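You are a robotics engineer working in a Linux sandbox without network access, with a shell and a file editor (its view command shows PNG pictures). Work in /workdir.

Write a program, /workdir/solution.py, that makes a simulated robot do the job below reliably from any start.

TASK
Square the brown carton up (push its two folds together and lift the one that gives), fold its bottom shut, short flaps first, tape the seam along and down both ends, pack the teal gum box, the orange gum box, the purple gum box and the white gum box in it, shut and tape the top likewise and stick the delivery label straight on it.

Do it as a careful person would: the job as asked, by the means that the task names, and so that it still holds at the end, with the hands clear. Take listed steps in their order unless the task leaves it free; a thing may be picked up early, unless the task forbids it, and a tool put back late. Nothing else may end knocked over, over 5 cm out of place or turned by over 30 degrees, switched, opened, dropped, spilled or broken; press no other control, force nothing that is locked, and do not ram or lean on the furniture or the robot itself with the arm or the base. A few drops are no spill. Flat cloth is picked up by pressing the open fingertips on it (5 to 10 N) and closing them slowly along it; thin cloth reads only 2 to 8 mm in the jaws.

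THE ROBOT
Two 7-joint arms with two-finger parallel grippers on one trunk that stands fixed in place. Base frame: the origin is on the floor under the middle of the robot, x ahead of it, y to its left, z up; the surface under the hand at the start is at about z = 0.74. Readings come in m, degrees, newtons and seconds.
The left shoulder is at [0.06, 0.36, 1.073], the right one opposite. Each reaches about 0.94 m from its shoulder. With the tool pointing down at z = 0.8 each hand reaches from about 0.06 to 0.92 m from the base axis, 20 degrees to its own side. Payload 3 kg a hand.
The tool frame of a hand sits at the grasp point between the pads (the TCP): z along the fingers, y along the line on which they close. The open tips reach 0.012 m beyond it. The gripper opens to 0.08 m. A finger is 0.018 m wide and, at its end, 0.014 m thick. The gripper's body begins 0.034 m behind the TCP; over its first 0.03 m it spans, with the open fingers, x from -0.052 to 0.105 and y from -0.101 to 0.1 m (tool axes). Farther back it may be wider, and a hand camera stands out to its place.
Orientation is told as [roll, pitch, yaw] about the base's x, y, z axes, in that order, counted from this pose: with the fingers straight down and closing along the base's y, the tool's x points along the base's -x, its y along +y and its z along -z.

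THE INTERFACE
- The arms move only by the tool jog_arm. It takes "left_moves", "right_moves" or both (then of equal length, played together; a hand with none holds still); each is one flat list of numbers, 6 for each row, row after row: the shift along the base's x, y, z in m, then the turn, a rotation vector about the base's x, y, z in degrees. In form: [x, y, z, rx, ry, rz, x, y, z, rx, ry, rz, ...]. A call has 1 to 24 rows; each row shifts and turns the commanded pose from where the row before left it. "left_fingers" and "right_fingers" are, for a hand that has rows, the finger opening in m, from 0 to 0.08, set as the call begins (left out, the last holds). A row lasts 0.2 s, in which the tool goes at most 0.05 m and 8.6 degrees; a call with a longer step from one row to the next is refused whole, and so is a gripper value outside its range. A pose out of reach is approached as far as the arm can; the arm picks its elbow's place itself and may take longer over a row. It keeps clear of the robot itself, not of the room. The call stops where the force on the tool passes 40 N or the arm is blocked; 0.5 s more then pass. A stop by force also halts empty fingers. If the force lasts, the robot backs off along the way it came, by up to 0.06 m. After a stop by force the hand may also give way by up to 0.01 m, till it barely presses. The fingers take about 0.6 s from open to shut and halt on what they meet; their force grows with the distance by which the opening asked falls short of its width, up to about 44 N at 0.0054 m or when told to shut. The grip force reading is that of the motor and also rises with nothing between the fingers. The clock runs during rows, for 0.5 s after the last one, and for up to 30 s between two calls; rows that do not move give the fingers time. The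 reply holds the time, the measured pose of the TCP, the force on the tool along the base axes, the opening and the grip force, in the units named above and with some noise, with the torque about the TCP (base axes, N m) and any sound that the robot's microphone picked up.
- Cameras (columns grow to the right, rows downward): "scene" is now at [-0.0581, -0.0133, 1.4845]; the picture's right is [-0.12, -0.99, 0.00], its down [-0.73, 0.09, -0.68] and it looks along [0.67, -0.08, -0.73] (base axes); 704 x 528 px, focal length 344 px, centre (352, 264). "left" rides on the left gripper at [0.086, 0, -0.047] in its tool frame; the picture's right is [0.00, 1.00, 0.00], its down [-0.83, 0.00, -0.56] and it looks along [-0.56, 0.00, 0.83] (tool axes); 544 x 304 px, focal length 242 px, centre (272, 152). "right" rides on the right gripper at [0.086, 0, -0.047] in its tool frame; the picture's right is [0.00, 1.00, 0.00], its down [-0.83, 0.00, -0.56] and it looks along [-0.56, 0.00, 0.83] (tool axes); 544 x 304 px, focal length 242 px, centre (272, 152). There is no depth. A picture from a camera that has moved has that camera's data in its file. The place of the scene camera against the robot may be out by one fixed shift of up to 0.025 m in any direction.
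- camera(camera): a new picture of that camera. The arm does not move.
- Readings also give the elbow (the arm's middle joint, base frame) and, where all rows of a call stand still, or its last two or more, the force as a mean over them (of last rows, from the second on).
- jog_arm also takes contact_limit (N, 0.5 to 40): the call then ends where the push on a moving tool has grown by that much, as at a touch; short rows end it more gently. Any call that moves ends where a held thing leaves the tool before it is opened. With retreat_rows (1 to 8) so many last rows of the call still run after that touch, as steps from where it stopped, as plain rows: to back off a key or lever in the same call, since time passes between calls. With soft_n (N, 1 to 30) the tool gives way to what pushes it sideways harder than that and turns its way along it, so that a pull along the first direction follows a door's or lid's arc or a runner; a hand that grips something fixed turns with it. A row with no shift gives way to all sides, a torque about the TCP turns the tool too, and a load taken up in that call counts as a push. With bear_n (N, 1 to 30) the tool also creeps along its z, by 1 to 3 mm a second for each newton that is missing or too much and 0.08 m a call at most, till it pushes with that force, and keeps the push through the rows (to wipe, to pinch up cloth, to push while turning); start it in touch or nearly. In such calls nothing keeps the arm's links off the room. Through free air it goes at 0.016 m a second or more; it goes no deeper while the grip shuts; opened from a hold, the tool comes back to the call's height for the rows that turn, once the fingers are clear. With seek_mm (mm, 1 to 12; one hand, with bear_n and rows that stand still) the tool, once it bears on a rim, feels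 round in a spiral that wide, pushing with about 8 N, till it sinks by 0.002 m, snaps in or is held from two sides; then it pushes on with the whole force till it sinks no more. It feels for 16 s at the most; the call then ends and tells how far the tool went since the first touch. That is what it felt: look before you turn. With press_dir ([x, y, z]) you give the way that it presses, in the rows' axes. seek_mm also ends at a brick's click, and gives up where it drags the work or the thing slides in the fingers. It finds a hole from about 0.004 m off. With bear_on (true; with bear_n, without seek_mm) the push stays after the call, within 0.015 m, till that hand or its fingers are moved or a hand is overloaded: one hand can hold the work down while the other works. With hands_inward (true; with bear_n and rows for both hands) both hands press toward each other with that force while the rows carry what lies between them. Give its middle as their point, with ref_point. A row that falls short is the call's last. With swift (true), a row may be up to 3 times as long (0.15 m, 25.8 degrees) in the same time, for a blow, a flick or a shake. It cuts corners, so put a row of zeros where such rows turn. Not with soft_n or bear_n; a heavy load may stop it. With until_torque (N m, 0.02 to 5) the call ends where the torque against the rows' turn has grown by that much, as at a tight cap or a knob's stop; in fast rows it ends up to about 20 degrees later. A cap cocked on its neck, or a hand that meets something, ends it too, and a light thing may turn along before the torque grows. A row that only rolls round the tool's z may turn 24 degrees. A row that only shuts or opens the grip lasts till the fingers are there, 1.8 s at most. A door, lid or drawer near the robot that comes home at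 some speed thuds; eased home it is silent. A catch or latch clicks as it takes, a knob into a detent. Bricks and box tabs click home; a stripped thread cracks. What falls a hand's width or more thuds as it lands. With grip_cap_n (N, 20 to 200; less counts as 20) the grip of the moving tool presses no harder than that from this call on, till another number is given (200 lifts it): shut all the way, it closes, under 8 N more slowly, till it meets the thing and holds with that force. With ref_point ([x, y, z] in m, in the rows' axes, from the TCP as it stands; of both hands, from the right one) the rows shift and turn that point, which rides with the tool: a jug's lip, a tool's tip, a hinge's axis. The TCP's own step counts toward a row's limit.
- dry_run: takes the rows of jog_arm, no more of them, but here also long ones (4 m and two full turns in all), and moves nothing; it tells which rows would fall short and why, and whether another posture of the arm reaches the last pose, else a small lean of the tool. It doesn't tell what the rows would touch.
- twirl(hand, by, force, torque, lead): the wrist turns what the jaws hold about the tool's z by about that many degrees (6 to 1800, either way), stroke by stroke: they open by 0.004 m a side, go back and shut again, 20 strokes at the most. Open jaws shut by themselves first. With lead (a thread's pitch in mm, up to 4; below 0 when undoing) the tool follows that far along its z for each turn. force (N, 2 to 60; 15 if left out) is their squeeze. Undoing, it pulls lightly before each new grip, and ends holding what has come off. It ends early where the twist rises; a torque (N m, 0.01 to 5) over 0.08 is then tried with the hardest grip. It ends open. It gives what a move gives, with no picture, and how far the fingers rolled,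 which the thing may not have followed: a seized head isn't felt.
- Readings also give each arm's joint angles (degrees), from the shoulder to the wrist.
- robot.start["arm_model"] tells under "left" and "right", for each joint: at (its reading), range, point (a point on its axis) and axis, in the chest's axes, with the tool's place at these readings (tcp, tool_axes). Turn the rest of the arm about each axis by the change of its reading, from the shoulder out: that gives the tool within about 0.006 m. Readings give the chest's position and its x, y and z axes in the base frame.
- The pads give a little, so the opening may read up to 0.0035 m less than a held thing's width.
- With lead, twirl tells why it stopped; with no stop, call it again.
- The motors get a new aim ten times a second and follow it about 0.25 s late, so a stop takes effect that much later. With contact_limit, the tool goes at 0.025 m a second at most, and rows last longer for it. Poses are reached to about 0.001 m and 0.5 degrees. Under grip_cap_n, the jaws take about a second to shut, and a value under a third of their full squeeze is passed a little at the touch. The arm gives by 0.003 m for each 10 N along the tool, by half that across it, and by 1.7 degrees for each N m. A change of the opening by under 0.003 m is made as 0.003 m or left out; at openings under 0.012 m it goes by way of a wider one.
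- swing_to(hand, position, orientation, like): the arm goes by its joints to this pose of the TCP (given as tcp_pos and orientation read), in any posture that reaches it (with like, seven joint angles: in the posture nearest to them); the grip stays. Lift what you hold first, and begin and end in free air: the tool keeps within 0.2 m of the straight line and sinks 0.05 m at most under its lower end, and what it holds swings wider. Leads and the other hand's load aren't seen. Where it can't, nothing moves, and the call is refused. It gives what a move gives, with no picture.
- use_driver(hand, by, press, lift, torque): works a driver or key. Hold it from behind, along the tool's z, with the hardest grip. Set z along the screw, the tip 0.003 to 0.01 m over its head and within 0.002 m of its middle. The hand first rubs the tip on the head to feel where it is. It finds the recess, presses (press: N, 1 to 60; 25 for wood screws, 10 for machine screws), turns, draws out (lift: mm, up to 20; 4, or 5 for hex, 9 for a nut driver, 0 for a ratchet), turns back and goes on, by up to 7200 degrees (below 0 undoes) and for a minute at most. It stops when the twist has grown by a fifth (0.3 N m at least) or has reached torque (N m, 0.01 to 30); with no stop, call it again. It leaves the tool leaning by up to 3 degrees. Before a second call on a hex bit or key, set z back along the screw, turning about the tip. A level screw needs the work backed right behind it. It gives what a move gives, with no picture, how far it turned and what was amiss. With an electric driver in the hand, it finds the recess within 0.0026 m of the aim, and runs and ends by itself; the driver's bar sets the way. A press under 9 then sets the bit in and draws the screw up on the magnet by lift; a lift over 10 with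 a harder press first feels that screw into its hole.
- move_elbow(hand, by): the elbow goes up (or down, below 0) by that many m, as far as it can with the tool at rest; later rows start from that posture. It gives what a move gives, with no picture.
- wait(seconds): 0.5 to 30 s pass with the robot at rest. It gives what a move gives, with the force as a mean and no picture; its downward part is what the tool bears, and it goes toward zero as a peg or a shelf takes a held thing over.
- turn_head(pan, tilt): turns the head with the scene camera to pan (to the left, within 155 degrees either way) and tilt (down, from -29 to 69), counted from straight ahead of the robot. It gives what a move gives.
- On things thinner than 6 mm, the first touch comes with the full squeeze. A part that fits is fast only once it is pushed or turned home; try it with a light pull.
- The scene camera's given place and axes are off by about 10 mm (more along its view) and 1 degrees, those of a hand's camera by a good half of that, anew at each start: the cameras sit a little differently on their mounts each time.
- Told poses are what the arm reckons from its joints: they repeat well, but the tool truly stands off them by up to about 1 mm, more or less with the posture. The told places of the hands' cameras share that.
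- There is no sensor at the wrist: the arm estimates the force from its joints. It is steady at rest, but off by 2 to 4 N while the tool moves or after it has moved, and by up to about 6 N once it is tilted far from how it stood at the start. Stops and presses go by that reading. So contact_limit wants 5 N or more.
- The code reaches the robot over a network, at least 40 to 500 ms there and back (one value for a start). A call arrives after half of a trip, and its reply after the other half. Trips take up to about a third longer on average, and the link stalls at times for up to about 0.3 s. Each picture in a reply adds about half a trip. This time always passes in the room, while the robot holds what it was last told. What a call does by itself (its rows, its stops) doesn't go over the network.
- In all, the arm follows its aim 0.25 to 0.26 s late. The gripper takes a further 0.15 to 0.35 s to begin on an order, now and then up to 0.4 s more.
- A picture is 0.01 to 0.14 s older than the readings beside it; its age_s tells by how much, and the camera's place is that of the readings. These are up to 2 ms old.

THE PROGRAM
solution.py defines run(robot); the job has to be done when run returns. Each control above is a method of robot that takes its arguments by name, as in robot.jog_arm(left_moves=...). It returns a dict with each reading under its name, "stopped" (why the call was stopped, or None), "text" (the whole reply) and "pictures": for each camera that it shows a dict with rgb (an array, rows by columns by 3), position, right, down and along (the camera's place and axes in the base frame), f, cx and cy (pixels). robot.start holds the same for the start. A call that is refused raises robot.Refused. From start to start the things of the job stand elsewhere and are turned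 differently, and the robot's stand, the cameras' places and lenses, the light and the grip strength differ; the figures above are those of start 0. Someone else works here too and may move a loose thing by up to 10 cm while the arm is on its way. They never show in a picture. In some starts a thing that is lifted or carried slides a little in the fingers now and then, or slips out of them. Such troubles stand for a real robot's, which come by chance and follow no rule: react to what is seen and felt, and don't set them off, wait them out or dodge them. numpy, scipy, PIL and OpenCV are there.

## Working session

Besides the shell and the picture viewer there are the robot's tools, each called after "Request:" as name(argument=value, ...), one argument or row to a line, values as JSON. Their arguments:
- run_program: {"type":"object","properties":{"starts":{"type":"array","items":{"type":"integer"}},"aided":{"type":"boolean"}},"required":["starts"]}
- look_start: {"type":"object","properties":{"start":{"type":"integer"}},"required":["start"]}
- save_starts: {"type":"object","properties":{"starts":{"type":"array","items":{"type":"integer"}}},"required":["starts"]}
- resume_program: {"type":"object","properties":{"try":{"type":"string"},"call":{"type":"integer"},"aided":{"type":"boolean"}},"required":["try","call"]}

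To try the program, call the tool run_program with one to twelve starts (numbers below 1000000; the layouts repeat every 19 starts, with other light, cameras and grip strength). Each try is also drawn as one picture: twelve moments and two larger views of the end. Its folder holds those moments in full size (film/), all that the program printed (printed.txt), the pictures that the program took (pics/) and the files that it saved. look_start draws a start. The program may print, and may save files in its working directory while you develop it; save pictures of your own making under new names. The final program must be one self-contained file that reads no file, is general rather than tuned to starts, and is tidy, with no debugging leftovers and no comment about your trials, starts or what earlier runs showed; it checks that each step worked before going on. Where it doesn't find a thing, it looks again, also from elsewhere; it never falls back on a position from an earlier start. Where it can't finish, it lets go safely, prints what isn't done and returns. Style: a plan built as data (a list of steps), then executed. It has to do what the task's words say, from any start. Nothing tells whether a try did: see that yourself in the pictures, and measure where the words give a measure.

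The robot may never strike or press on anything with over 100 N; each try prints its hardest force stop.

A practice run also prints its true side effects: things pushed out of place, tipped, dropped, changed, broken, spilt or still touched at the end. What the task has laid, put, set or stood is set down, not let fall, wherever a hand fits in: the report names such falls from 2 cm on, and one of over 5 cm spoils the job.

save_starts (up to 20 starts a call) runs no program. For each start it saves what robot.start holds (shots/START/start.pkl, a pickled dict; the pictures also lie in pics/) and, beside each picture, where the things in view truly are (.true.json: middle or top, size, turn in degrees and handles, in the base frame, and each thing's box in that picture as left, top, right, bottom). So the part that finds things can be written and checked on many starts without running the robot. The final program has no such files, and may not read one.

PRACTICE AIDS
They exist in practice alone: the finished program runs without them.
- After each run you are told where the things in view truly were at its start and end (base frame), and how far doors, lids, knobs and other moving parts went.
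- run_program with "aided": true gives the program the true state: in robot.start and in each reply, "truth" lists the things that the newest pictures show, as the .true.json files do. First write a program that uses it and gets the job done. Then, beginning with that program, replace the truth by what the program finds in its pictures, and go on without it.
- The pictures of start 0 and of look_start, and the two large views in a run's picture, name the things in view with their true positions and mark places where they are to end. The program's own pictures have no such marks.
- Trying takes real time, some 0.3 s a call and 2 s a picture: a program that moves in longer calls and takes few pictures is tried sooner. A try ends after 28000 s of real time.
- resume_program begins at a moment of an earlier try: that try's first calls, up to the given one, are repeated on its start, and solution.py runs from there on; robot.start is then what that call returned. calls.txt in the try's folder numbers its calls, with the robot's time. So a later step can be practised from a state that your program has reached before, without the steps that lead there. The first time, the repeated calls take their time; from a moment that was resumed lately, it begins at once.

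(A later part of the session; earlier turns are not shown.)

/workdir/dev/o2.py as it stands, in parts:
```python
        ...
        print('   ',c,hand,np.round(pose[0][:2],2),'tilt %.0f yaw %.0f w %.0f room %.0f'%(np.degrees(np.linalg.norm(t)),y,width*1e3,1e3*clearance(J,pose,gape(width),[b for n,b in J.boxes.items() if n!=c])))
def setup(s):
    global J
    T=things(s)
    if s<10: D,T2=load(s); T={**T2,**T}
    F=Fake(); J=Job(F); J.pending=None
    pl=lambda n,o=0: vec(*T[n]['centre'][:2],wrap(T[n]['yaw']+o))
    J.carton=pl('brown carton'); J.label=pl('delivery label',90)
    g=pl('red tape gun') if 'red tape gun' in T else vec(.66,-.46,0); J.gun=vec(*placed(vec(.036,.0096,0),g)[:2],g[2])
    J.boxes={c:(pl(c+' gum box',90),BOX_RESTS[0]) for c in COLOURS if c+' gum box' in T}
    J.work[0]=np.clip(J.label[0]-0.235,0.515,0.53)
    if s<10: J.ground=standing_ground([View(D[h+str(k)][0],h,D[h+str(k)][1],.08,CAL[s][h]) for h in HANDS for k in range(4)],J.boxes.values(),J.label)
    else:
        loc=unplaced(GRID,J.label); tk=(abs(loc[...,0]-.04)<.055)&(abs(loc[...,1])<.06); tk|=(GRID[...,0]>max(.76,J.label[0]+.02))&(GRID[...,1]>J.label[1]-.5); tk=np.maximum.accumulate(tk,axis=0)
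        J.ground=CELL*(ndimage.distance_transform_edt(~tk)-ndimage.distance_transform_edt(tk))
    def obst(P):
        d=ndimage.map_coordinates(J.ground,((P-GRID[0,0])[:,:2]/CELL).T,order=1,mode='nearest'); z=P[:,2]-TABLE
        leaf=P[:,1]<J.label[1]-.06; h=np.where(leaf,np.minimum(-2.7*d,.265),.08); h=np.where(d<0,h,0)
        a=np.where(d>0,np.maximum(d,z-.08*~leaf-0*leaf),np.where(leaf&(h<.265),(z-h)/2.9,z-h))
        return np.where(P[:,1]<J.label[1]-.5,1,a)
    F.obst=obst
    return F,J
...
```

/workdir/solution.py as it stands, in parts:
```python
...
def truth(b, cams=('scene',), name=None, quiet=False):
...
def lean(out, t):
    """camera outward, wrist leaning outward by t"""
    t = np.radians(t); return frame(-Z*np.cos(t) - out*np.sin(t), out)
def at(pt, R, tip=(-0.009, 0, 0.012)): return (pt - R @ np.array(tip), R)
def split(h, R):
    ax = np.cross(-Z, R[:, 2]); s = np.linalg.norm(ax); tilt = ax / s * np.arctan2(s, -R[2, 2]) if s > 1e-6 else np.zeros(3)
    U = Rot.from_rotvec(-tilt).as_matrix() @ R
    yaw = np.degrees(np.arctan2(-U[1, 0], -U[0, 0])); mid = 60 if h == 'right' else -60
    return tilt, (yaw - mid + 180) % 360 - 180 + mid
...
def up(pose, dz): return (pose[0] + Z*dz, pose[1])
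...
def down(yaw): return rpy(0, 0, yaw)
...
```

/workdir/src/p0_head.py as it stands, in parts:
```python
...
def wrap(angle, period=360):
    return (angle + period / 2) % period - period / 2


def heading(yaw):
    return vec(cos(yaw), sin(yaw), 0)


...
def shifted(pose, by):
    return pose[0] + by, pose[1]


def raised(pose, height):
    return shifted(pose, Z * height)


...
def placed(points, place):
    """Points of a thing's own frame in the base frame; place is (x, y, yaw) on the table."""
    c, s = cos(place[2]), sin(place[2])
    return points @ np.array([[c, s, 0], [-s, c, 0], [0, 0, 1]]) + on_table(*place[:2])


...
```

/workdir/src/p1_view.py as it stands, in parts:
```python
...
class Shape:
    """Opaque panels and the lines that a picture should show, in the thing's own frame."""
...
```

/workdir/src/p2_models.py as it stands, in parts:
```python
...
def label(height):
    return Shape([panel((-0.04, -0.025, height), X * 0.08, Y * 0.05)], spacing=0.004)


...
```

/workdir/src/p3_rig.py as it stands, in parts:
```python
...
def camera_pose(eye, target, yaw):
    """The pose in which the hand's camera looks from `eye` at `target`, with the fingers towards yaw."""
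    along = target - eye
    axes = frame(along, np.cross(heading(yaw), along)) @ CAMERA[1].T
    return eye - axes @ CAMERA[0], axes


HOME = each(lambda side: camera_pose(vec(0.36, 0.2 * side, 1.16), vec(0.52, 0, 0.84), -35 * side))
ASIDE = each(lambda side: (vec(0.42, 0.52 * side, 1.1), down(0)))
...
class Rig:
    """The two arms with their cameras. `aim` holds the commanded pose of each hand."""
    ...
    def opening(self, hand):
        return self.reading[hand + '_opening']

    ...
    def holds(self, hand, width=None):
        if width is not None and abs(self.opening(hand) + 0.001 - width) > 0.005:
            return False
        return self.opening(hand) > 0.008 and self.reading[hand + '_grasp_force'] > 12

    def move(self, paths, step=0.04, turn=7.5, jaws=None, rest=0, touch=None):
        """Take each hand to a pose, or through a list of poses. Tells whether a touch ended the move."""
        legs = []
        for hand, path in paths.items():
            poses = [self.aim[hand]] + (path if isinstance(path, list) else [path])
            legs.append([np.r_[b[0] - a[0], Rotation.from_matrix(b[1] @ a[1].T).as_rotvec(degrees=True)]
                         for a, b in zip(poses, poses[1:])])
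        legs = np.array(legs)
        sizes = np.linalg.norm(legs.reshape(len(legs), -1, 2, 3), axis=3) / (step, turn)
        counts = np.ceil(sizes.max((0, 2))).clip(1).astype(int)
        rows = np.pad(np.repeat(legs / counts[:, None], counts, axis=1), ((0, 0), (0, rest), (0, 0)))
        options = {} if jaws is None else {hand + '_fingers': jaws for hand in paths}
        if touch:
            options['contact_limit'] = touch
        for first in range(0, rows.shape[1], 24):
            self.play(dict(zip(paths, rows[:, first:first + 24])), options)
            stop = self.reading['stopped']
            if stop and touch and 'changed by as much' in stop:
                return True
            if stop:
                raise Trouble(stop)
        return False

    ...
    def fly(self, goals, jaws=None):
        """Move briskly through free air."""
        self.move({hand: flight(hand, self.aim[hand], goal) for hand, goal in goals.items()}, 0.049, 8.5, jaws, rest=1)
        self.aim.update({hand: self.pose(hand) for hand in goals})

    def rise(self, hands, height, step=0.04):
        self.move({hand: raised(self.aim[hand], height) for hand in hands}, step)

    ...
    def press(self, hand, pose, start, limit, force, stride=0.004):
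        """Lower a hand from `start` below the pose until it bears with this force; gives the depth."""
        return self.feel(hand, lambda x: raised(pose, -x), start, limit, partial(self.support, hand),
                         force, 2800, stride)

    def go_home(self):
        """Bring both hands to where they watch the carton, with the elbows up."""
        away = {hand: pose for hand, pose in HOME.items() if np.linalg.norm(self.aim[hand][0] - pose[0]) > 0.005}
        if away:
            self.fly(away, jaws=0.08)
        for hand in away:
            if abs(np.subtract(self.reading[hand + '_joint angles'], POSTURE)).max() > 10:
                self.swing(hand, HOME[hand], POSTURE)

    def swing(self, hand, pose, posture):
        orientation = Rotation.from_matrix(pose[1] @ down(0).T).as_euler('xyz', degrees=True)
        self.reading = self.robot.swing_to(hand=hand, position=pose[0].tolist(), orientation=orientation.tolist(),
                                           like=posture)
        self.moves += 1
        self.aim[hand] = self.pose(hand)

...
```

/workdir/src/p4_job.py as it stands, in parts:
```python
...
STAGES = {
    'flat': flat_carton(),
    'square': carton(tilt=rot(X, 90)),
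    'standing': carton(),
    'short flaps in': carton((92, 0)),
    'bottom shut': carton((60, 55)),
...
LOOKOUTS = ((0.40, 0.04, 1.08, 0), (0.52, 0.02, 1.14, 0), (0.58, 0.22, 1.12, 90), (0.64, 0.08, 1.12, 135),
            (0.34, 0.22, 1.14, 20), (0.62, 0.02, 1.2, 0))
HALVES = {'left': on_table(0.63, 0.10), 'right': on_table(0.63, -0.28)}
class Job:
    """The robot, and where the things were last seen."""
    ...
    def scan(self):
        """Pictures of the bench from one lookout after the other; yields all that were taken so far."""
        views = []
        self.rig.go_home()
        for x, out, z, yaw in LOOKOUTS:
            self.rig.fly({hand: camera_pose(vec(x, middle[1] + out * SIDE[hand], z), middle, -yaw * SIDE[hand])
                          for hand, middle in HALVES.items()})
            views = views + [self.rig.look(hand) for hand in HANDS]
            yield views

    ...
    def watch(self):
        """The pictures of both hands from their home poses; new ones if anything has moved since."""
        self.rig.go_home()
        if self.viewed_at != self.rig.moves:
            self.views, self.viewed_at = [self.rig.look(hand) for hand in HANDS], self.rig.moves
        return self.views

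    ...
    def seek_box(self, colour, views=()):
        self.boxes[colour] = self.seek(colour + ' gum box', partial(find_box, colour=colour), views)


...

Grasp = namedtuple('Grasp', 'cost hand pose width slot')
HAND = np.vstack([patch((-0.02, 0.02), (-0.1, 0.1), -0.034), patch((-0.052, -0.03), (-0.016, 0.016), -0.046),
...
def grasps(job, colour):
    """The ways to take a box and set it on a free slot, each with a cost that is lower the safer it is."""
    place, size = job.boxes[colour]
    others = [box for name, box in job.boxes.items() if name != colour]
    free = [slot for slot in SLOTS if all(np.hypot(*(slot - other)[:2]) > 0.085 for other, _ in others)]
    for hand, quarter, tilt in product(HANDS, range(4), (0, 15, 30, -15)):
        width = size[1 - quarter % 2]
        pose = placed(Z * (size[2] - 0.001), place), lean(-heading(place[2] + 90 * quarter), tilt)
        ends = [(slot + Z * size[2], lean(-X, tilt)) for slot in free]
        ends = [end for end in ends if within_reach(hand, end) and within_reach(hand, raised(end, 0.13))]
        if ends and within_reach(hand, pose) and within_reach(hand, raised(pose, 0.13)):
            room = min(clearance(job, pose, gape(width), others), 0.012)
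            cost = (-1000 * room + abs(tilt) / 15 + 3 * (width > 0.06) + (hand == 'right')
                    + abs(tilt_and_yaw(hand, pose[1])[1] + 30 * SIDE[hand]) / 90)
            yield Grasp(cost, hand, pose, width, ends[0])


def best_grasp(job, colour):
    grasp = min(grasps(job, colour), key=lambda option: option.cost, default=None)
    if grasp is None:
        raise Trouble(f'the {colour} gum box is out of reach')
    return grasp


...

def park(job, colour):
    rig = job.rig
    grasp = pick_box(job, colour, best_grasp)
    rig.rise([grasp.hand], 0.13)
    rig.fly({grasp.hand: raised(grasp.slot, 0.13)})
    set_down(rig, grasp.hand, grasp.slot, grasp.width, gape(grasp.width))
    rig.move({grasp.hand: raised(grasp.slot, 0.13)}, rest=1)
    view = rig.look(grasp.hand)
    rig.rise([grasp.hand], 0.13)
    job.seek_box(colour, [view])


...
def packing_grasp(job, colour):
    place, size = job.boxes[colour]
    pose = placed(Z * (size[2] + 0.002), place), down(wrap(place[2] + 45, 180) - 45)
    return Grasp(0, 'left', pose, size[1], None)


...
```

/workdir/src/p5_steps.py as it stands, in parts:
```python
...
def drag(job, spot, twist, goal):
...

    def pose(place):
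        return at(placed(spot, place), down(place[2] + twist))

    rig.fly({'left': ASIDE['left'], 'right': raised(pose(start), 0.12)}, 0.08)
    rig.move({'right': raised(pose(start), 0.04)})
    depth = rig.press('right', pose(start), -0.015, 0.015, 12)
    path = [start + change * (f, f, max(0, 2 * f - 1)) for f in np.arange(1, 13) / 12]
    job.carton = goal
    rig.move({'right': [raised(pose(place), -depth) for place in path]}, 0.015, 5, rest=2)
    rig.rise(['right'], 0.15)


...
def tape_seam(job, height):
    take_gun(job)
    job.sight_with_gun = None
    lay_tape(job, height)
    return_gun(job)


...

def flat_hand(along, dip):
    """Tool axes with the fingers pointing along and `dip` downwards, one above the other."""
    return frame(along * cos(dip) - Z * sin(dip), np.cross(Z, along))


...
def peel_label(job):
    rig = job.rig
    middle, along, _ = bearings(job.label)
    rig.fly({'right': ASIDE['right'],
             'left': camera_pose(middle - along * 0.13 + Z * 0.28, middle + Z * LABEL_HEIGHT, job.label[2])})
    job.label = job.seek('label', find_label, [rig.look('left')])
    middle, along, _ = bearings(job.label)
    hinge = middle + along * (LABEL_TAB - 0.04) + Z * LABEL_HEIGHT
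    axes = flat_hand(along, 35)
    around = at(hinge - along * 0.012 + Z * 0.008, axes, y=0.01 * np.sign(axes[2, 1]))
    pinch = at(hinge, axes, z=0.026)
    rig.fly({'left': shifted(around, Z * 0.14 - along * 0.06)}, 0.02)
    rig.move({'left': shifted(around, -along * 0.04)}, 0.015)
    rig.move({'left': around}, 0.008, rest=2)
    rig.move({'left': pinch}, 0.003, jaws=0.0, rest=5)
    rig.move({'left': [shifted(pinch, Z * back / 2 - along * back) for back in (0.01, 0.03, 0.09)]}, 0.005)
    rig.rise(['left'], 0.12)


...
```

```bash
cd /workdir/src; python3 - <<'E'
def sub(f,a,b):
    p=open(f).read(); assert p.count(a)==1,(f,a,p.count(a)); open(f,'w').write(p.replace(a,b))
sub('p3_rig.py','''    def move(self, paths''','''    def free_hands(self):
        return [hand for hand in HANDS if not self.holds(hand)]

    def move(self, paths''')
sub('p3_rig.py','''        """Bring both hands to where they watch the carton, with the elbows up."""
        away = {hand: pose for hand, pose in HOME.items() if np.linalg.norm(self.aim[hand][0] - pose[0]) > 0.005}
''','''        """Bring the free hands to where they watch the carton, with the elbows up."""
        away = {hand: HOME[hand] for hand in self.free_hands()
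                if np.linalg.norm(self.aim[hand][0] - HOME[hand][0]) > 0.005}
''')
sub('p3_rig.py','''    def go_home(self):''','''    def slide(self, hand, path, force, jaws):
        """Press the fingertips on a thing at the first pose and draw it along the path."""
        self.fly({hand: raised(path[0], 0.14)}, jaws)
        self.move({hand: raised(path[0], 0.04)}, 0.03)
        depth = self.press(hand, path[0], -0.015, 0.015, force)
        self.move({hand: [raised(pose, -depth) for pose in path]}, 0.015, 5, rest=2)
        self.rise([hand], 0.15)

    def go_home(self):''')
sub('p4_job.py','''(0.34, 0.22, 1.14, 20), (0.62, 0.02, 1.2, 0))''','''(0.5, 0.34, 1.14, 70), (0.36, 0.2, 1.14, 20))''')
sub('p4_job.py','''        views = []
        self.rig.go_home()
        for x, out, z, yaw in LOOKOUTS:
            self.rig.fly({hand: camera_pose(vec(x, middle[1] + out * SIDE[hand], z), middle, -yaw * SIDE[hand])
                          for hand, middle in HALVES.items()})
            views = views + [self.rig.look(hand) for hand in HANDS]
''','''        views, hands = [], self.rig.free_hands()
        self.rig.go_home()
        for x, out, z, yaw in LOOKOUTS:
            self.rig.fly({hand: camera_pose(vec(x, HALVES[hand][1] + out * SIDE[hand], z), HALVES[hand], -yaw * SIDE[hand])
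                          for hand in hands})
            views = views + [self.rig.look(hand) for hand in hands]
''')
sub('p4_job.py','''            self.views, self.viewed_at = [self.rig.look(hand) for hand in HANDS], self.rig.moves''','''            self.views, self.viewed_at = [self.rig.look(hand) for hand in self.rig.free_hands()], self.rig.moves''')
sub('p4_job.py','"""The pictures of both hands from','"""The pictures of the free hands from')
sub('p4_job.py',"Grasp = namedtuple('Grasp', 'cost hand pose width slot')","Grasp = namedtuple('Grasp', 'cost room hand pose width slot')")
sub('p4_job.py',"(0, 15, 30, -15)","(0, 15, 25)")
sub('p4_job.py',"lean(-X, tilt)) for slot in free]","lean(Y * SIDE[hand], tilt)) for slot in free]")
sub('p4_job.py',"yield Grasp(cost, hand, pose, width, ends[0])","yield Grasp(cost, room, hand, pose, width, ends[0])")
sub('p4_job.py',"return Grasp(0, 'left', pose, size[1], None)","return Grasp(0, 0, 'left', pose, size[1], None)")
sub('p4_job.py','''def park(job, colour):
    rig = job.rig
''','''def draw_out(job, colour):
    """Slide a box that leaves the fingers no room towards the robot."""
    place, size = job.boxes[colour]
    pose = at(placed(Z * size[2], place), lean(-X, 25), x=-0.009)
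    hand, other = HANDS if place[1] > 0 else HANDS[::-1]
    job.rig.fly({other: ASIDE[other]})
    job.rig.slide(hand, [pose, shifted(pose, -X * 0.07)], 7, 0.012)
    job.seek_box(colour, [job.rig.look(hand)])


def park(job, colour):
    rig = job.rig
    if best_grasp(job, colour).room < 0.006:
        draw_out(job, colour)
''')
sub('p5_steps.py','''    def pose(place):
        return at(placed(spot, place), down(place[2] + twist))

    rig.fly({'left': ASIDE['left'], 'right': raised(pose(start), 0.12)}, 0.08)
    rig.move({'right': raised(pose(start), 0.04)})
    depth = rig.press('right', pose(start), -0.015, 0.015, 12)
    path = [start + change * (f, f, max(0, 2 * f - 1)) for f in np.arange(1, 13) / 12]
    job.carton = goal
    rig.move({'right': [raised(pose(place), -depth) for place in path]}, 0.015, 5, rest=2)
    rig.rise(['right'], 0.15)
''','''    places = [start + change * (f, f, max(0, 2 * f - 1)) for f in np.arange(13) / 12]
    rig.fly({'left': ASIDE['left']})
    rig.slide('right', [at(placed(spot, place), down(place[2] + twist)) for place in places], 12, 0.08)
    job.carton = goal
''')
sub('p5_steps.py','''    job.sight_with_gun = None
''','''    job.sight(job.stage)
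''')
sub('p5_steps.py','''camera_pose(middle - along * 0.13 + Z * 0.28, middle + Z * LABEL_HEIGHT, job.label[2])''','''camera_pose(middle - along * 0.2 + Z * 0.27, middle + Z * LABEL_HEIGHT, job.label[2])''')
sub('p5_steps.py','''    rig.fly({'left': shifted(around, Z * 0.14 - along * 0.06)}, 0.02)''','''    rig.fly({'left': HOME['left']})
    rig.swing('left', (vec(0.62, 0.08, 1.02), flat_hand(heading(10), 35)), ELBOW_OUT)
    rig.fly({'left': shifted(around, Z * 0.14 - along * 0.06)}, 0.02)''')
sub('p5_steps.py','''def flat_hand(''','''ELBOW_OUT = [-31, 22, 66, 126, -104, 48, 28]     # keeps the left wrist bent while the fingers point ahead


def flat_hand(''')
E
cd ../dev; cat > dbg.py <<'E'


# ================= development add-on (never in the final program)
import pickle, time, traceback, zlib, base64
np.set_printoptions(precision=1, suppress=True, linewidth=200)
class DBG: calls = 0; truth = {}; tag = ''; t = 0; job = None; fmax = 0; last = []
def log(*a):
    with open('log.txt', 'a') as f: print('%d|%.0f' % (DBG.calls, DBG.t), *a, file=f)
class Spy:
    def __init__(s, r): s.r = r; s.start = r.start; s.Refused = r.Refused
    def __getattr__(s, n):
        def f(**k):
            DBG.calls += 1
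            try: r = getattr(s.r, n)(**k)
            except s.Refused as e: log('REFUSED', n, str(e)[:200]); raise
            DBG.t = r.get('time', DBG.t)
            if n == 'camera':
                DBG.last = r.get('truth') or []
                for t in DBG.last: DBG.truth[t['name']] = t
            else:
                for l in r['text'].split('\n'):
                    if 'out of reach' in l or 'sound' in l: log('  !', l[:160])
                if r.get('stopped'): log('  stop:', r['stopped'][:90])
                with open('trace.txt', 'a') as g:
                    print(DBG.calls, '%.0f' % DBG.t, n[:3], *['| %s %s F%s T%s w%.1f g%.0f j6=%d' % (h[0], np.int32(np.round(np.array(r[h + '_tcp_pos']) * 1e3)).tolist(), np.int32(np.round(r[h + '_contact_force'])).tolist(), np.round(r[h + '_wrist_torque'], 1).tolist(), r[h + '_opening'] * 1e3, r[h + '_grasp_force'], r[h + '_joint angles'][5]) for h in HANDS], file=g)
                for h in HANDS:
                    if np.linalg.norm(r[h + '_contact_force']) > 30: log('  force', h, np.round(r[h + '_contact_force']))
            return r
        return f
_look = Rig.look
def look(s, hand):
    v = _look(s, hand)
    pic = dict(png=cv2.imencode('.png', v.rgb)[1], f=v.f, cx=v.middle[0] + .5, cy=v.middle[1] + .5, position=v.told[0], right=v.told[1][:, 0], down=v.told[1][:, 1], along=v.told[1][:, 2])
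    with open('views.pkl', 'ab') as f: pickle.dump(dict(call=DBG.calls, tag=DBG.tag, pic=pic, hand=hand, tool=s.pose(hand), opening=s.opening(hand), mount=s.mounts[hand], truth=DBG.last, carton=DBG.job.carton), f)
    return v
Rig.look = look
def tline():
    s = []
    for n, t in DBG.truth.items():
        if n == 'brown carton': s.append('C%s y%s t%s' % (t.get('centre'), t.get('yaw'), t.get('tilt')))
        elif 'carton' in n and 'now' in t and (abs(t['now']) > 2): s.append('%s=%.0f' % (''.join(w[0] for w in n.split()[2:]), t['now']))
    return ' '.join(sorted(s))
_search = Shape.search
FITS = []
def search(s, views, near, reach, turn, stride=0.008):
    r = _search(s, views, near, reach, turn, stride); FITS.append((next((k for k, v in STAGES.items() if v is s), None), reach, r)); return r
Shape.search = search
_sight = Job.sight
def sight(s, *st):
    FITS.clear()
    try: return _sight(s, *st)
    finally:
        log('   sight', *['%s%s %.2f %s' % (n, '*' * (re > .05), m, np.round(p * (1e3, 1e3, 1), 1).tolist() if n == s.stage else '') for n, re, (p, m) in FITS[:6] if n], '|', tline())
Job.sight = sight
_seek = Job.seek
def seek(s, what, find, views=()):
    m = s.rig.moves; r = _seek(s, what, find, views)
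    if what != 'carton' or s.ground is None:
        p = r[0] if isinstance(r, tuple) else r; t = next((t for n, t in DBG.truth.items() if n == what or n in ('red ' + what, 'delivery ' + what, 'brown ' + what)), None); e = ''
        if t and 'centre' in t:
            c = placed(vec(.036, .0096, 0), (*t['centre'][:2], t['yaw'])) if 'gun' in what else t['centre']
            e = 'err %s tilt %s' % (vec((p[0] - c[0]) * 1e3, (p[1] - c[1]) * 1e3, wrap(p[2] - t['yaw'], 90)), t.get('tilt'))
        log('   seek', what, np.round(p * (1e3, 1e3, 1)).astype(int).tolist(), e, 'SCAN' * (m != s.rig.moves), r[1] if isinstance(r, tuple) and r[1] != BOX_RESTS[0] else '')
    return r
Job.seek = seek
_init = Job.__init__
KEYS = ('stage', 'carton', 'boxes', 'packed', 'gun', 'gun_home', 'label', 'ground', 'work')
def init(s, robot):
    _init(s, robot); DBG.job = s
    if RESUME:
        st = pickle.loads(zlib.decompress(base64.b64decode(RESUME))); s.rig.mounts = st.pop('mounts'); DBG.calls = st.pop('calls'); s.__dict__.update(st)
Job.__init__ = init
_carry = carry_out
def carry_out(job, step, troubles):
    k = PLAN0.index(step); DBG.tag = k
    st = {n: v for n, v in job.__dict__.items() if n not in ('rig', 'views', 'viewed_at')}; st.update(mounts=job.rig.mounts, calls=DBG.calls)
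    pickle.dump(st, open('state_%d.pkl' % k, 'wb')); log('== %d %s' % (k, step.name))
    def act(job):
        try: step.act(job)
        except troubles as e: log('TROUBLE', e); raise
    return _carry(job, step._replace(act=act), troubles)
PLAN0 = list(PLAN); PLAN[:] = PLAN[FIRST:LAST]
_run = run
def run(robot):
    t0 = time.process_time()
    try: _run(Spy(robot))
    except Exception: log(traceback.format_exc()); raise
    log('END cpu %.0f' % (time.process_time() - t0))
    for n, t in DBG.truth.items():
        if 'gum' in n or 'label' in n or 'tape' in n: log('   ', n, {k: v for k, v in t.items() if k not in ('name', 'box', 'size')})
E
cat > build.py <<'E'
"""build.py final | dev [first last [run_dir]] [extra.py]"""
import sys,glob,zlib,base64
src=''.join(open(f).read() for f in sorted(glob.glob('/workdir/src/p*.py')))
a=[x for x in sys.argv[1:] if not x.endswith('.py')]
if a[0]!='final':
    first,last=(int(a[1]),int(a[2])) if len(a)>1 else (0,99); res=None
    if len(a)>3:
        import pickle; raw=open('/workdir/runs/%s/state_%d.pkl'%(a[3],first),'rb').read(); res=base64.b64encode(zlib.compress(raw)).decode(); print('resume at call',pickle.loads(raw)['calls'])
    src+='\nFIRST, LAST, RESUME = %d, %d, %r\n'%(first,last,res)+open('/workdir/dev/dbg.py').read()
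    for x in sys.argv[1:]:
        if x.endswith('.py'): src+=open('/workdir/dev/'+x).read()
open('/workdir/solution.py','w').write(src); compile(src,'solution.py','exec'); print(len(src.split('\n')),'lines')
E
sed -i "s/^    if width!=HANDLE and pose\[0\]\[1\]>0.2: J.pending=.*/    if width!=HANDLE and pose[0][1]>0.2 and pose[0][0]<.48: J.pending=vec(*pose[0][:2],90*(width<0.06))/; s/^    J.carton=pl('brown carton');/    J.carton=pl('brown carton') if s!=9 else vec(.66,-.1,151);/" o2.py
cat >> o2.py.tmp <<'E'
E
python3 - <<'E'
p=open('o2.py').read()
p=p.replace("def setup(s):","_do=draw_out\ndef draw_out(job,c):\n    print('   DRAW',c); job.pending=job.boxes[c][0]-(.07,0,0); _do(job,c)\ndef setup(s):")
open('o2.py','w').write(p)
E
(python3 o2.py 'range(0,10)' 1,2,12,13,14,15,20 > /tmp/a.txt & python3 o2.py 'range(10,19)' 1,20 > /tmp/b.txt; wait); cat /tmp/a.txt /tmp/b.txt | grep -v "tilt 0 .* room [1-9][0-9]" | awk '/pack|draw the/ {if ($0 !~ /err +0 /|| $0 ~ /j6 -?[0-9] /) print; next} {print}' | cut -c1-110
```

```text
== start 0
1 set the gum b  err   0 tab   69 arms  232 obst   60 | L j4:17 j6 11 | R j4:30 j6 51
20 stick the lab err   0 tab   19 arms  252 obst   41 | L j5:18 j6 28 | R j4:31 j6 65
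== start 1
    purple left [0.8  0.11] tilt 15 yaw -2 w 45 room 18
1 set the gum b  err   0 tab   56 arms  245 obst   32 | L j4:17 j6 7 | R j4:30 j6 51
20 stick the lab err   0 tab   19 arms  252 obst   41 | L j5:31 j6 38 | R j4:31 j6 66
== start 2
    purple left [ 0.67 -0.03] tilt 15 yaw -2 w 70 room 14
1 set the gum b  err   0 tab   56 arms  227 obst   22 | L j4:17 j6 7 | R j4:30 j6 51
20 stick the lab err   0 tab   19 arms  155 obst   41 | L j7:31 j6 48 | R j4:32 j6 69
== start 3
    purple left [0.68 0.14] tilt 15 yaw 64 w 45 room 17
1 set the gum b  err   0 tab   56 arms  236 obst   38 | L j7:4 j6 7 | R j4:30 j6 51
20 stick the lab err   0 tab   19 arms  252 obst   41 | L j5:28 j6 36 | R j4:31 j6 67
== start 4
    white left [0.73 0.06] tilt 25 yaw -6 w 45 room 16
   DRAW purple
1 set the gum b  err   0 tab   35 arms  247 obst    8 | L j4:18 j6 1 | R j4:30 j6 51
20 stick the lab err   0 tab   19 arms  252 obst   41 | L j5:21 j6 30 | R j4:31 j6 66
== start 5
    purple left [0.79 0.1 ] tilt 15 yaw 36 w 45 room 8
1 set the gum b  err   0 tab   56 arms  246 obst   35 | L j4:17 j6 7 | R j4:30 j6 51
20 stick the lab err   0 tab   19 arms  252 obst   41 | L j5:32 j6 39 | R j4:31 j6 65
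== start 6
1 set the gum b  err   0 tab   69 arms  236 obst   38 | L j4:17 j6 8 | R j4:30 j6 51
14 pack the purp err   0 tab   72 arms  343 obst  186 | L j4:17 j6 9 | R j4:31 j6 66
20 stick the lab err   0 tab   19 arms  252 obst   41 | L j5:28 j6 38 | R j4:31 j6 66
== start 7
    white right [ 0.82 -0.08] tilt 15 yaw 12 w 70 room 13
1 set the gum b  err   0 tab   56 arms   99 obst   15 | L j1:6 j6 11 | R j4:30 j6 32
20 stick the lab err   0 tab   19 arms  151 obst   42 | L j2:22 j6 41 | R j4:31 j6 67
== start 8
    purple left [0.75 0.01] tilt 15 yaw 32 w 70 room 20
1 set the gum b  err   0 tab   56 arms  237 obst   33 | L j4:17 j6 9 | R j4:30 j6 51
20 stick the lab err   0 tab   19 arms  252 obst   42 | L j5:29 j6 19 | R j4:31 j6 65
== start 9
    white left [0.79 0.19] tilt 15 yaw 25 w 45 room 22
1 set the gum b  err   0 tab   56 arms  241 obst   23 | L j4:17 j6 10 | R j4:30 j6 51
20 stick the lab err   0 tab   19 arms  235 obst   42 | L j2:29 j6 50 | R j4:31 j6 68
== start 10
    white left [0.7  0.04] tilt 15 yaw -3 w 45 room 18
1 set the gum b  err   0 tab   56 arms  105 obst   40 | L j1:6 j6 11 | R j4:30 j6 42
20 stick the lab err   0 tab   19 arms  131 obst   41 | L j3:4 j6 43 | R j4:22 j6 57
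== start 11
    white left [0.77 0.07] tilt 15 yaw 38 w 70 room 16
1 set the gum b  err   0 tab   56 arms  233 obst   27 | L j4:17 j6 7 | R j4:30 j6 51
20 stick the lab err   0 tab   19 arms  231 obst   41 | L j3:25 j6 31 | R j4:31 j6 66
== start 12
1 set the gum b  err   0 tab   69 arms   90 obst   75 | L j4:14 j6 8 | R j4:30 j6 40
20 stick the lab err   0 tab   19 arms  109 obst   41 | L j4:30 j6 44 | R j4:22 j6 57
== start 13
    orange left [0.67 0.17] tilt 15 yaw -14 w 70 room 14
1 set the gum b  err   0 tab   56 arms  235 obst   27 | L j4:17 j6 8 | R j4:30 j6 51
20 stick the lab err   0 tab   19 arms  252 obst   41 | L j3:26 j6 40 | R j4:31 j6 66
== start 14
    orange left [0.69 0.18] tilt 15 yaw -28 w 45 room 21
1 set the gum b  err   0 tab   56 arms  252 obst   49 | L j4:15 j6 7 | R j4:30 j6 51
20 stick the lab err   0 tab   19 arms  252 obst   41 | L j3:20 j6 30 | R j4:31 j6 66
== start 15
    white left [0.68 0.13] tilt 15 yaw -41 w 70 room 14
   DRAW purple
1 set the gum b  err   0 tab   43 arms  233 obst   21 | L j4:17 j6 10 | R j4:25 j6 4
20 stick the lab err   0 tab   19 arms  235 obst   42 | L j5:26 j6 37 | R j4:31 j6 66
== start 16
   DRAW purple
    purple right [ 0.71 -0.09] tilt 25 yaw 39 w 70 room 12
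1 set the gum b  err   0 tab   35 arms  108 obst   -3 | L j1:4 j6 12 | R j4:30 j6 4
20 stick the lab err   0 tab   19 arms  121 obst   41 | L j3:4 j6 42 | R j4:26 j6 39
== start 17
1 set the gum b  err   0 tab   69 arms  237 obst   56 | L j4:13 j6 9 | R j4:30 j6 51
20 stick the lab err   0 tab   19 arms  252 obst   42 | L j5:14 j6 21 | R j4:31 j6 66
== start 18
   DRAW teal
1 set the gum b  err   0 tab   43 arms  241 obst   -9 | L j4:17 j6 10 | R j4:30 j6 51
20 stick the lab err   0 tab   19 arms  166 obst   42 | L j4:30 j6 48 | R j4:31 j6 66
```

```bash
cd /workdir/dev; python3 build.py dev
```

```text
1445 lines
```

Request:
run_program(
  starts=[12,4],
  aided=true,
)

```text
start 12: the program ran to its end; ended at 903 s after 518 calls; force stops 0; side effects: none; picture: runs/041_start12/film.png
truly, at the start (base frame, m): brown carton middle [0.502, -0.188, 0.742], turned -103.0 degrees; teal gum box middle [0.551, 0.181, 0.758], turned -148.0 degrees; brown carton inside top [0.462, -0.178, 0.806], turned -103.0 degrees; orange gum box middle [0.712, -0.143, 0.758], turned 179.0 degrees; purple gum box middle [0.425, 0.114, 0.758], turned -144.0 degrees; white gum box middle [0.624, 0.057, 0.758], turned -74.0 degrees; delivery label middle [0.799, 0.067, 0.815], turned -87.0 degrees; brown carton front top flap middle [0.58, -0.206, 0.742], turned to 0.0 degrees (shut 90.0, open 0.0); brown carton left top flap middle [0.584, -0.174, 0.748], turned to 0.0 degrees (shut 90.0, open 0.0); brown carton back top flap middle [0.552, -0.328, 0.75], turned to 0.0 degrees (shut 90.0, open 0.0); brown carton left wall middle [0.51, -0.156, 0.748], turned to 2.0 degrees (shut 90.0, open 0.0); brown carton back wall middle [0.474, -0.309, 0.75],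 turned to 178.0 degrees (shut 90.0, open 0.0); brown carton left bottom flap middle [0.436, -0.139, 0.748], turned to 0.0 degrees (shut 90.0, open 0.0); brown carton front bottom flap middle [0.425, -0.17, 0.742], turned to 0.0 degrees (shut 90.0, open 0.0); brown carton back bottom flap middle [0.396, -0.291, 0.75], turned to 0.0 degrees (shut 90.0, open 0.0); white lead middle [0.591, 0.28, 0.743]
truly, at the end (base frame, m): brown carton middle [0.523, 0.064, 0.79], turned 4.0 degrees; teal gum box middle [0.571, 0.002, 0.765], turned -85.0 degrees; brown carton inside top [0.527, 0.0, 0.748], turned 4.0 degrees; orange gum box middle [0.36, 0.258, 0.758], turned 180.0 degrees; purple gum box middle [0.46, 0.59, 0.758], turned 180.0 degrees; white gum box middle [0.46, 0.39, 0.758], turned -180.0 degrees; delivery label middle [0.799, 0.067, 0.815], turned -87.0 degrees; brown carton front top flap middle [0.521, 0.09, 0.856], turned to -56.4 degrees (shut 90.0, open 0.0); brown carton left top flap middle [0.434, -0.007, 0.866], turned to 0.1 degrees (shut 90.0, open 0.0); brown carton back top flap middle [0.54, -0.09, 0.856], turned to -56.4 degrees (shut 90.0, open 0.0); brown carton right top flap middle [0.627, 0.007, 0.866], turned to -0.0 degrees (shut 90.0, open 0.0); brown carton left wall middle [0.434, -0.007, 0.79], turned to 86.9 degrees (shut 90.0, open 0.0); brown carton back wall middle [0.538, -0.064, 0.79], turned to 93.1 degrees (shut 90.0, open 0.0); brown carton left bottom flap middle [0.466, -0.003, 0.746], turned to 89.9 degrees (shut 90.0, open 0.0); brown carton front bottom flap middle [0.525, 0.032, 0.742], turned to 90.2 degrees (shut 90.0, open 0.0); brown carton back bottom flap middle [0.536, -0.032, 0.742], turned to 90.0 degrees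 (shut 90.0, open 0.0)
truly, parts that move: brown carton front top flap turns from 90 (shut) to 0 (open) degrees: 0 at the start, -97.6 to 1 on the way, -56.4 at the end; brown carton left top flap turns from 90 (shut) to 0 (open) degrees: 0 at the start, 0 to 0.1 on the way, 0.1 at the end; brown carton back top flap turns from 90 (shut) to 0 (open) degrees: 0 at the start, -97.7 to 2.5 on the way, -56.4 at the end; brown carton left wall turns from 90 (shut) to 0 (open) degrees: 2 at the start, 2 to 135 on the way, 86.9 at the end; brown carton back wall turns from 90 (shut) to 0 (open) degrees: 178 at the start, 45 to 178 on the way, 93.1 at the end; brown carton left bottom flap turns from 90 (shut) to 0 (open) degrees: 0 at the start, 0 to 150.1 on the way, 89.9 at the end; brown carton front bottom flap turns from 90 (shut) to 0 (open) degrees: 0 at the start, -1.2 to 90.4 on the way, 90.2 at the end; brown carton back bottom flap turns from 90 (shut) to 0 (open) degrees: 0 at the start, 0 to 90.4 on the way, 90 at the end
set the gum boxes aside: the fingers met something on the way down
pack the orange gum box: the orange gum box does not stay where it was seen
pack the orange gum box: the orange gum box does not stay where it was seen
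pack the orange gum box: the orange gum box does not stay where it was seen
Not done: pack the orange gum box; pack the purple gum box; pack the white gum box; fold the short top flaps; fold the long top flaps; tape the top; make way to the label; stick the label on

start 4: the program ran to its end; ended at 99 s after 50 calls; force stops 0; side effects: none; picture: runs/041_start4/film.png
truly, at the start (base frame, m): brown carton middle [0.622, -0.096, 0.742], turned -106.0 degrees; teal gum box middle [0.517, 0.108, 0.758], turned 154.0 degrees; brown carton inside top [0.581, -0.084, 0.806], turned -106.0 degrees; orange gum box middle [0.676, 0.205, 0.758], turned -84.0 degrees; purple gum box middle [0.789, 0.27, 0.758], turned -179.0 degrees; white gum box middle [0.729, 0.065, 0.758], turned -96.0 degrees; delivery label middle [0.799, 0.151, 0.815], turned -91.0 degrees; brown carton back top flap middle [0.663, -0.238, 0.75], turned to 0.0 degrees (shut 90.0, open 0.0); brown carton back wall middle [0.587, -0.215, 0.75], turned to 178.0 degrees (shut 90.0, open 0.0); white lead middle [0.641, 0.38, 0.743]; brown carton back bottom flap middle [0.51, -0.193, 0.75], turned to 0.0 degrees (shut 90.0, open 0.0); red tape gun middle [0.695, -0.445, 0.769], turned 9.0 degrees; brown carton front top flap middle [0.699, -0.118, 0.742], turned to 0.0 degrees (shut 90.0, open 0.0); brown carton left top flap middle [0.704, -0.086, 0.748], turned to 0.0 degrees (shut 90.0, open 0.0); brown carton left wall middle [0.631, -0.064, 0.748], turned to 2.0 degrees (shut 90.0, open 0.0); brown carton front bottom flap middle [0.545, -0.073, 0.742], turned to 0.0 degrees (shut 90.0, open 0.0)
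truly, at the end (base frame, m): teal gum box middle [0.461, 0.489, 0.758], turned 180.0 degrees; brown carton inside top [0.581, -0.084, 0.806], turned -106.0 degrees; orange gum box middle [0.461, 0.59, 0.758], turned -180.0 degrees; purple gum box middle [0.789, 0.27, 0.758], turned -179.0 degrees; white gum box middle [0.729, 0.065, 0.758], turned -96.0 degrees; delivery label middle [0.799, 0.151, 0.815], turned -91.0 degrees; brown carton back bottom flap middle [0.51, -0.193, 0.75], turned to 0.0 degrees (shut 90.0, open 0.0); brown carton front bottom flap middle [0.545, -0.073, 0.742], turned to 0.0 degrees (shut 90.0, open 0.0); brown carton left bottom flap middle [0.558, -0.043, 0.748], turned to 0.0 degrees (shut 90.0, open 0.0); brown carton back wall middle [0.587, -0.215, 0.75], turned to 178.0 degrees (shut 90.0, open 0.0); brown carton left wall middle [0.631, -0.064, 0.748], turned to 2.0 degrees (shut 90.0, open 0.0); brown carton back top flap middle [0.663, -0.238, 0.75], turned to 0.0 degrees (shut 90.0, open 0.0)
truly, parts that move: brown carton back top flap turns from 90 (shut) to 0 (open) degrees: 0 at the start, 0 to 0 on the way, 0 at the end; brown carton back wall turns from 90 (shut) to 0 (open) degrees: 178 at the start, 178 to 178 on the way, 178 at the end; brown carton back bottom flap turns from 90 (shut) to 0 (open) degrees: 0 at the start, 0 to 0 on the way, 0 at the end; brown carton front top flap turns from 90 (shut) to 0 (open) degrees: 0 at the start, 0 to 0 on the way, 0 at the end; brown carton left top flap turns from 90 (shut) to 0 (open) degrees: 0 at the start, 0 to 0 on the way, 0 at the end; brown carton left wall turns from 90 (shut) to 0 (open) degrees: 2 at the start, 2 to 2 on the way, 2 at the end; brown carton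 front bottom flap turns from 90 (shut) to 0 (open) degrees: 0 at the start, 0 to 0 on the way, 0 at the end; brown carton left bottom flap turns from 90 (shut) to 0 (open) degrees: 0 at the start, 0 to 0 on the way, 0 at the end
set the gum boxes aside: the white gum box is out of reach
set the gum boxes aside: the white gum box is out of reach
set the gum boxes aside: the white gum box is out of reach
Not done: set the gum boxes aside; draw the flat carton near; square the carton up; stand it bottom up; fold the short bottom flaps; turn it lengthwise; fold the long bottom flaps; tape the bottom; tip it on end; tip it on its bottom; spread the long top flaps; pack the teal gum box; pack the orange gum box; pack the purple gum box; pack the white gum box; fold the short top flaps; fold the long top flaps; tape the top; make way to the label; stick the label on
```

```bash
cd /workdir/runs; cut -c1-230 041_start12/log.txt | sed 's/, /,/g'; cat 041_start4/log.txt | cut -c1-150
```

```text
0|0 == 0 find the things
13|13    seek carton [503,-189,-103] err [ 0.8 -1.4  0.3] tilt 0  
13|13    seek tape gun [696,-497,24] err [ 0.5 -0.3  0.2] tilt 0  
13|13    seek label [799,66,3] err [ 0.1 -0.7 -0.2] tilt 0  
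13|13    seek teal gum box [551,180,-58] err [ 0.  -0.8 -0.1] tilt 0  
13|13    seek orange gum box [712,-144,88] err [ 0.3 -1.1 -0.8] tilt 0  
13|13    seek purple gum box [425,114,-54] err [ 0.3 -0.1 -0.2] tilt 0  
13|13    seek white gum box [624,56,16] err [-0.3 -1.1 -0.5] tilt 0  
13|13 == 1 set the gum boxes aside
16|37    seek purple gum box [426,113,-54] err [ 0.6 -0.7 -0.4] tilt 0  
18|41   stop: stopped in row 12 (left hand): the force on the tool changed by as much as was asked; the 
18|41 TROUBLE the fingers met something on the way down
28|60    seek purple gum box [397,81,-61] err [-0.3 14.5 -1.2] tilt 0  (0.045,0.036,0.07)
32|66    seek purple gum box [398,66,-60] err [ 0.9 -0.5  0.1] tilt 0  
36|71    seek purple gum box [398,66,-60] err [ 0.8 -0.3  0.2] tilt 0  
47|91    seek purple gum box [460,590,-90] err [-0.  0. -0.] tilt 0  
50|96    seek teal gum box [552,181,-58] err [ 0.9 -0.2 -0.1] tilt 0  
57|111   stop: stopped in row 7 (left hand): the force on the tool changed by as much as was asked; the c
61|116    seek teal gum box [461,490,90] err [ 0.6 -0.4  0.4] tilt 0  
64|122    seek white gum box [624,57,16] err [-0.2 -0.3  0.1] tilt 0  
75|143    seek white gum box [461,390,90] err [ 0.5 -0.1 -0.3] tilt 0  
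78|148    seek orange gum box [712,-143,88] err [-0.1 -0.4 -0.6] tilt 0  
89|168    seek orange gum box [359,261,90] err [-0.7  0.4  0. ] tilt 0  
89|168 == 2 draw the flat carton near
94|174    sight flat 0.43 [501.8,-189.9,-103.0] | C[0.502,-0.188,0.742] y-103.0 t0 bw=178
110|202    sight flat 0.41 [471.6,-1.9,-90.1] | C[0.472,-0.001,0.742] y-91.0 t0 bw=178
110|202 == 3 square the carton up
110|202    sight square 0.11  flat 0.41 [471.6,-1.8,-90.2] | C[0.472,-0.001,0.742] y-91.0 t0 bw=178
129|246    sight square 0.41 [470.9,-0.3,-90.1] flat 0.12  | C[0.471,-0.005,0.742] y-90.0 t0 bw=89 lw=91 rw=91
129|246 == 4 stand it bottom up
129|246    sight standing 0.09  square 0.41 [470.9,-0.4,-90.1] | C[0.471,-0.005,0.742] y-90.0 t0 bw=89 lw=91 rw=91
140|270    sight standing 0.42 [468.2,0.8,-90.2] square 0.12  | C[0.405,0.0,0.851] y-90.0 t90 bw=90 lw=90 rw=90
140|270 == 5 fold the short bottom flaps
140|270    sight short flaps in 0.32  standing 0.42 [468.2,0.8,-90.2] | C[0.405,0.0,0.851] y-90.0 t90 bw=90 lw=90 rw=90
150|294    sight short flaps in 0.46 [468.7,1.1,-89.7] standing 0.37  | C[0.405,0.002,0.851] y-90.0 t90 bw=90 lbf=90 lw=90 rbf=90 rw=90
150|294 == 6 turn it lengthwise
150|294    sight short flaps in 0.46 [468.6,1.1,-89.8] | C[0.405,0.002,0.851] y-90.0 t90 bw=90 lbf=90 lw=90 rbf=90 rw=90
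161|316    sight short flaps in 0.49 [527.3,0.4,5.1] | C[0.525,0.065,0.851] y-175.0 t90 bw=93 lbf=90 lw=87 rbf=90 rw=87
161|316 == 7 fold the long bottom flaps
161|316    sight bottom shut 0.25  short flaps in 0.49 [527.2,0.4,5.1] | C[0.525,0.065,0.851] y-175.0 t90 bw=93 lbf=90 lw=87 rbf=90 rw=87
171|341    sight bottom shut 0.40 [527.0,0.2,5.3] short flaps in 0.34  | C[0.525,0.065,0.851] y-175.0 t90 bbf=50 bw=93 fbf=49 lbf=90 lw=87 rbf=90 rw=87
171|341 == 8 tape the bottom
171|341    sight bottom taped 0.36  bottom shut 0.40 [527.0,0.2,5.2] | C[0.525,0.065,0.851] y-175.0 t90 bbf=50 bw=93 fbf=49 lbf=90 lw=87 rbf=90 rw=87
174|346    seek tape gun [696,-497,24] err [ 0.5 -0.4  0.4] tilt 0  
179|356    sight bottom shut 0.46 [526.0,0.0,5.8] | C[0.525,0.065,0.851] y-175.0 t90 bbf=50 bw=93 fbf=49 lbf=90 lw=87 rbf=90 rw=87
223|449    sight bottom taped 0.39 [528.1,0.1,5.3] bottom shut 0.31  | C[0.526,0.065,0.851] y-175.0 t90 bbf=90 bw=93 fbf=90 lbf=90 lw=87 rbf=90 rw=87
225|454 == 9 tip it on end
228|459    sight on end 0.19  bottom taped 0.38 [528.2,0.3,5.3] | C[0.526,0.065,0.851] y-175.0 t90 bbf=90 bw=93 fbf=90 lbf=90 lw=87 rbf=90 rw=87
239|482    sight on end 0.47 [529.7,-5.5,3.3] bottom taped 0.26  | C[0.526,0.064,0.839] y-87.0 t93 bbf=90 bw=93 fbf=90 lbf=90 lw=87 rbf=90 rw=87
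239|482 == 10 tip it on its bottom
239|482    sight open 0.21  on end 0.47 [529.6,-5.6,3.3] | C[0.526,0.064,0.839] y-87.0 t93 bbf=90 bw=93 fbf=90 lbf=90 lw=87 rbf=90 rw=87
252|508    sight open 0.49 [530.2,0.1,4.2] on end 0.19  | C[0.522,0.064,0.79] y4.0 t90 bbf=90 bw=93 fbf=90 lbf=90 lw=87 rbf=90 rw=87
252|508 == 11 spread the long top flaps
252|508    sight spread 0.27  open 0.49 [530.3,0.2,4.1] | C[0.522,0.064,0.79] y4.0 t90 bbf=90 bw=93 fbf=90 lbf=90 lw=87 rbf=90 rw=87
262|532    sight spread 0.48 [530.3,0.6,4.3] open 0.42  | C[0.522,0.064,0.79] y4.0 t90 bbf=90 btf=-56 bw=93 fbf=90 ftf=-56 lbf=90 lw=87 rbf=90 rw=87
262|532 == 12 pack the teal gum box
262|532    sight spread 0.48 [530.4,0.6,4.3] | C[0.522,0.064,0.79] y4.0 t90 bbf=90 btf=-56 bw=93 fbf=90 ftf=-56 lbf=90 lw=87 rbf=90 rw=87
265|537    seek teal gum box [461,490,90] err [ 0.7 -0.1  0.2] tilt 0  
276|561 == 13 pack the orange gum box
279|564    sight spread 0.49 [530.9,0.0,4.2] | C[0.523,0.064,0.79] y4.0 t90 bbf=90 btf=-56 bw=93 fbf=90 ftf=-56 lbf=90 lw=87 rbf=90 rw=87
297|590    seek orange gum box [360,257,90] err [ 0.3 -1.   0. ] tilt 0 SCAN 
317|618    seek orange gum box [360,257,90] err [ 0.2 -1.2 -0.1] tilt 0 SCAN 
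335|644    seek orange gum box [360,257,-90] err [ 0.5 -1.1 -0.2] tilt 0 SCAN 
355|673    seek orange gum box [360,257,-90] err [ 0.3 -1.  -0.2] tilt 0 SCAN 
356|674 TROUBLE the orange gum box does not stay where it was seen
359|676    sight spread 0.49 [531.0,0.3,4.2] | C[0.523,0.064,0.79] y4.0 t90 bbf=90 btf=-56 bw=93 fbf=90 ftf=-56 lbf=90 lw=87 rbf=90 rw=87
377|702    seek orange gum box [360,257,-90] err [ 0.3 -1.1 -0.1] tilt 0 SCAN 
397|731    seek orange gum box [360,257,-90] err [ 0.3 -1.   0.1] tilt 0 SCAN 
416|757    seek orange gum box [360,257,-90] err [ 0.3 -0.9 -0.2] tilt 0 SCAN 
435|784    seek orange gum box [361,257,-90] err [ 0.5 -1.3 -0.3] tilt 0 SCAN 
436|785 TROUBLE the orange gum box does not stay where it was seen
439|788    sight spread 0.49 [530.8,0.2,4.3] | C[0.523,0.064,0.79] y4.0 t90 bbf=90 btf=-56 bw=93 fbf=90 ftf=-56 lbf=90 lw=87 rbf=90 rw=87
457|814    seek orange gum box [360,257,-90] err [ 0.3 -1.1  0.1] tilt 0 SCAN 
477|843    seek orange gum box [360,257,-90] err [ 0.3 -1.2  0.1] tilt 0 SCAN 
496|870    seek orange gum box [360,257,-90] err [ 0.3 -1.2 -0.1] tilt 0 SCAN 
516|900    seek orange gum box [360,257,90] err [ 0.4 -1.  -0.4] tilt 0 SCAN 
517|901 TROUBLE the orange gum box does not stay where it was seen
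518|903 END cpu 47
518|903     teal gum box {'centre': [0.571,0.002,0.765],'yaw': -85.0,'tilt': 0,'foot_top_z': [0.747,0.783]}
518|903     orange gum box {'centre': [0.36,0.258,0.758],'yaw': 180.0,'tilt': 0,'foot_top_z': [0.74,0.776]}
518|903     purple gum box {'centre': [0.46,0.59,0.758],'yaw': 180.0,'tilt': 0,'foot_top_z': [0.74,0.776]}
518|903     white gum box {'centre': [0.46,0.39,0.758],'yaw': -180.0,'tilt': 0,'foot_top_z': [0.74,0.776]}
518|903     delivery label {'centre': [0.799,0.067,0.815],'yaw': -87.0,'tilt': 0,'foot_top_z': [0.815,0.816]}
518|903     red tape gun {'centre': [0.668,-0.522,0.769],'yaw': 24.0,'tilt': 0,'foot_top_z': [0.74,0.798],'handles': [[0.59,-0.576,0.769]]}
518|903     label feeder {'centre': [0.842,0.069,0.777],'yaw': -87.0,'tilt': 0,'foot_top_z': [0.74,0.815]}
0|0 == 0 find the things
13|13    seek carton [622, -94, -106] err [-0.3  2.  -0.1] tilt 0  
13|13    seek tape gun [730, -428, 9] err [0.7 1.8 0.2] tilt 0  
13|13    seek label [799, 152, -1] err [-0.1  1.  -0.4] tilt 0  
13|13    seek teal gum box [517, 109, 64] err [ 0.   1.3 -0.4] tilt 0  
13|13    seek orange gum box [675, 206, 6] err [-0.7  1.1  0.3] tilt 0  
13|13    seek purple gum box [788, 271, 91] err [-0.8  0.8  0.4] tilt 0  
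13|13    seek white gum box [728, 66, -6] err [-0.8  1.   0.1] tilt 0  
13|13 == 1 set the gum boxes aside
16|35    seek orange gum box [675, 206, 6] err [-0.7  0.6 -0.5] tilt 0  
27|55    seek orange gum box [461, 590, -90] err [-0.2  0.4  0.1] tilt 0  
30|60    seek teal gum box [517, 109, 64] err [-0.4  0.9 -0. ] tilt 0  
41|81    seek teal gum box [461, 489, 90] err [-0.2  0.5  0.1] tilt 0  
44|86    seek white gum box [899, -12, 84] err [169.6 -77.   -0.3] tilt 0  (0.045, 0.036, 0.07)
45|89 TROUBLE the white gum box is out of reach
50|99 TROUBLE the white gum box is out of reach
50|99 TROUBLE the white gum box is out of reach
50|99 END cpu 17
50|99     teal gum box {'centre': [0.461, 0.489, 0.758], 'yaw': 180.0, 'tilt': 0, 'foot_top_z': [0.74, 0.776]}
50|99     orange gum box {'centre': [0.461, 0.59, 0.758], 'yaw': -180.0, 'tilt': 0, 'foot_top_z': [0.74, 0.776]}
50|99     purple gum box {'centre': [0.789, 0.27, 0.758], 'yaw': -179.0, 'tilt': 0, 'foot_top_z': [0.74, 0.776]}
50|99     white gum box {'centre': [0.729, 0.065, 0.758], 'yaw': -96.0, 'tilt': 0, 'foot_top_z': [0.74, 0.776]}
50|99     delivery label {'centre': [0.799, 0.151, 0.815], 'yaw': -91.0, 'tilt': 0, 'foot_top_z': [0.815, 0.816]}
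50|99     red tape gun {'centre': [0.695, -0.445, 0.769], 'yaw': 9.0, 'tilt': 0, 'foot_top_z': [0.74, 0.798], 'handles': [[0.606, -0.477, 0.769]]}
50|99     label feeder {'centre': [0.842, 0.15, 0.777], 'yaw': -91.0, 'tilt': 0, 'foot_top_z': [0.74, 0.815]}
```

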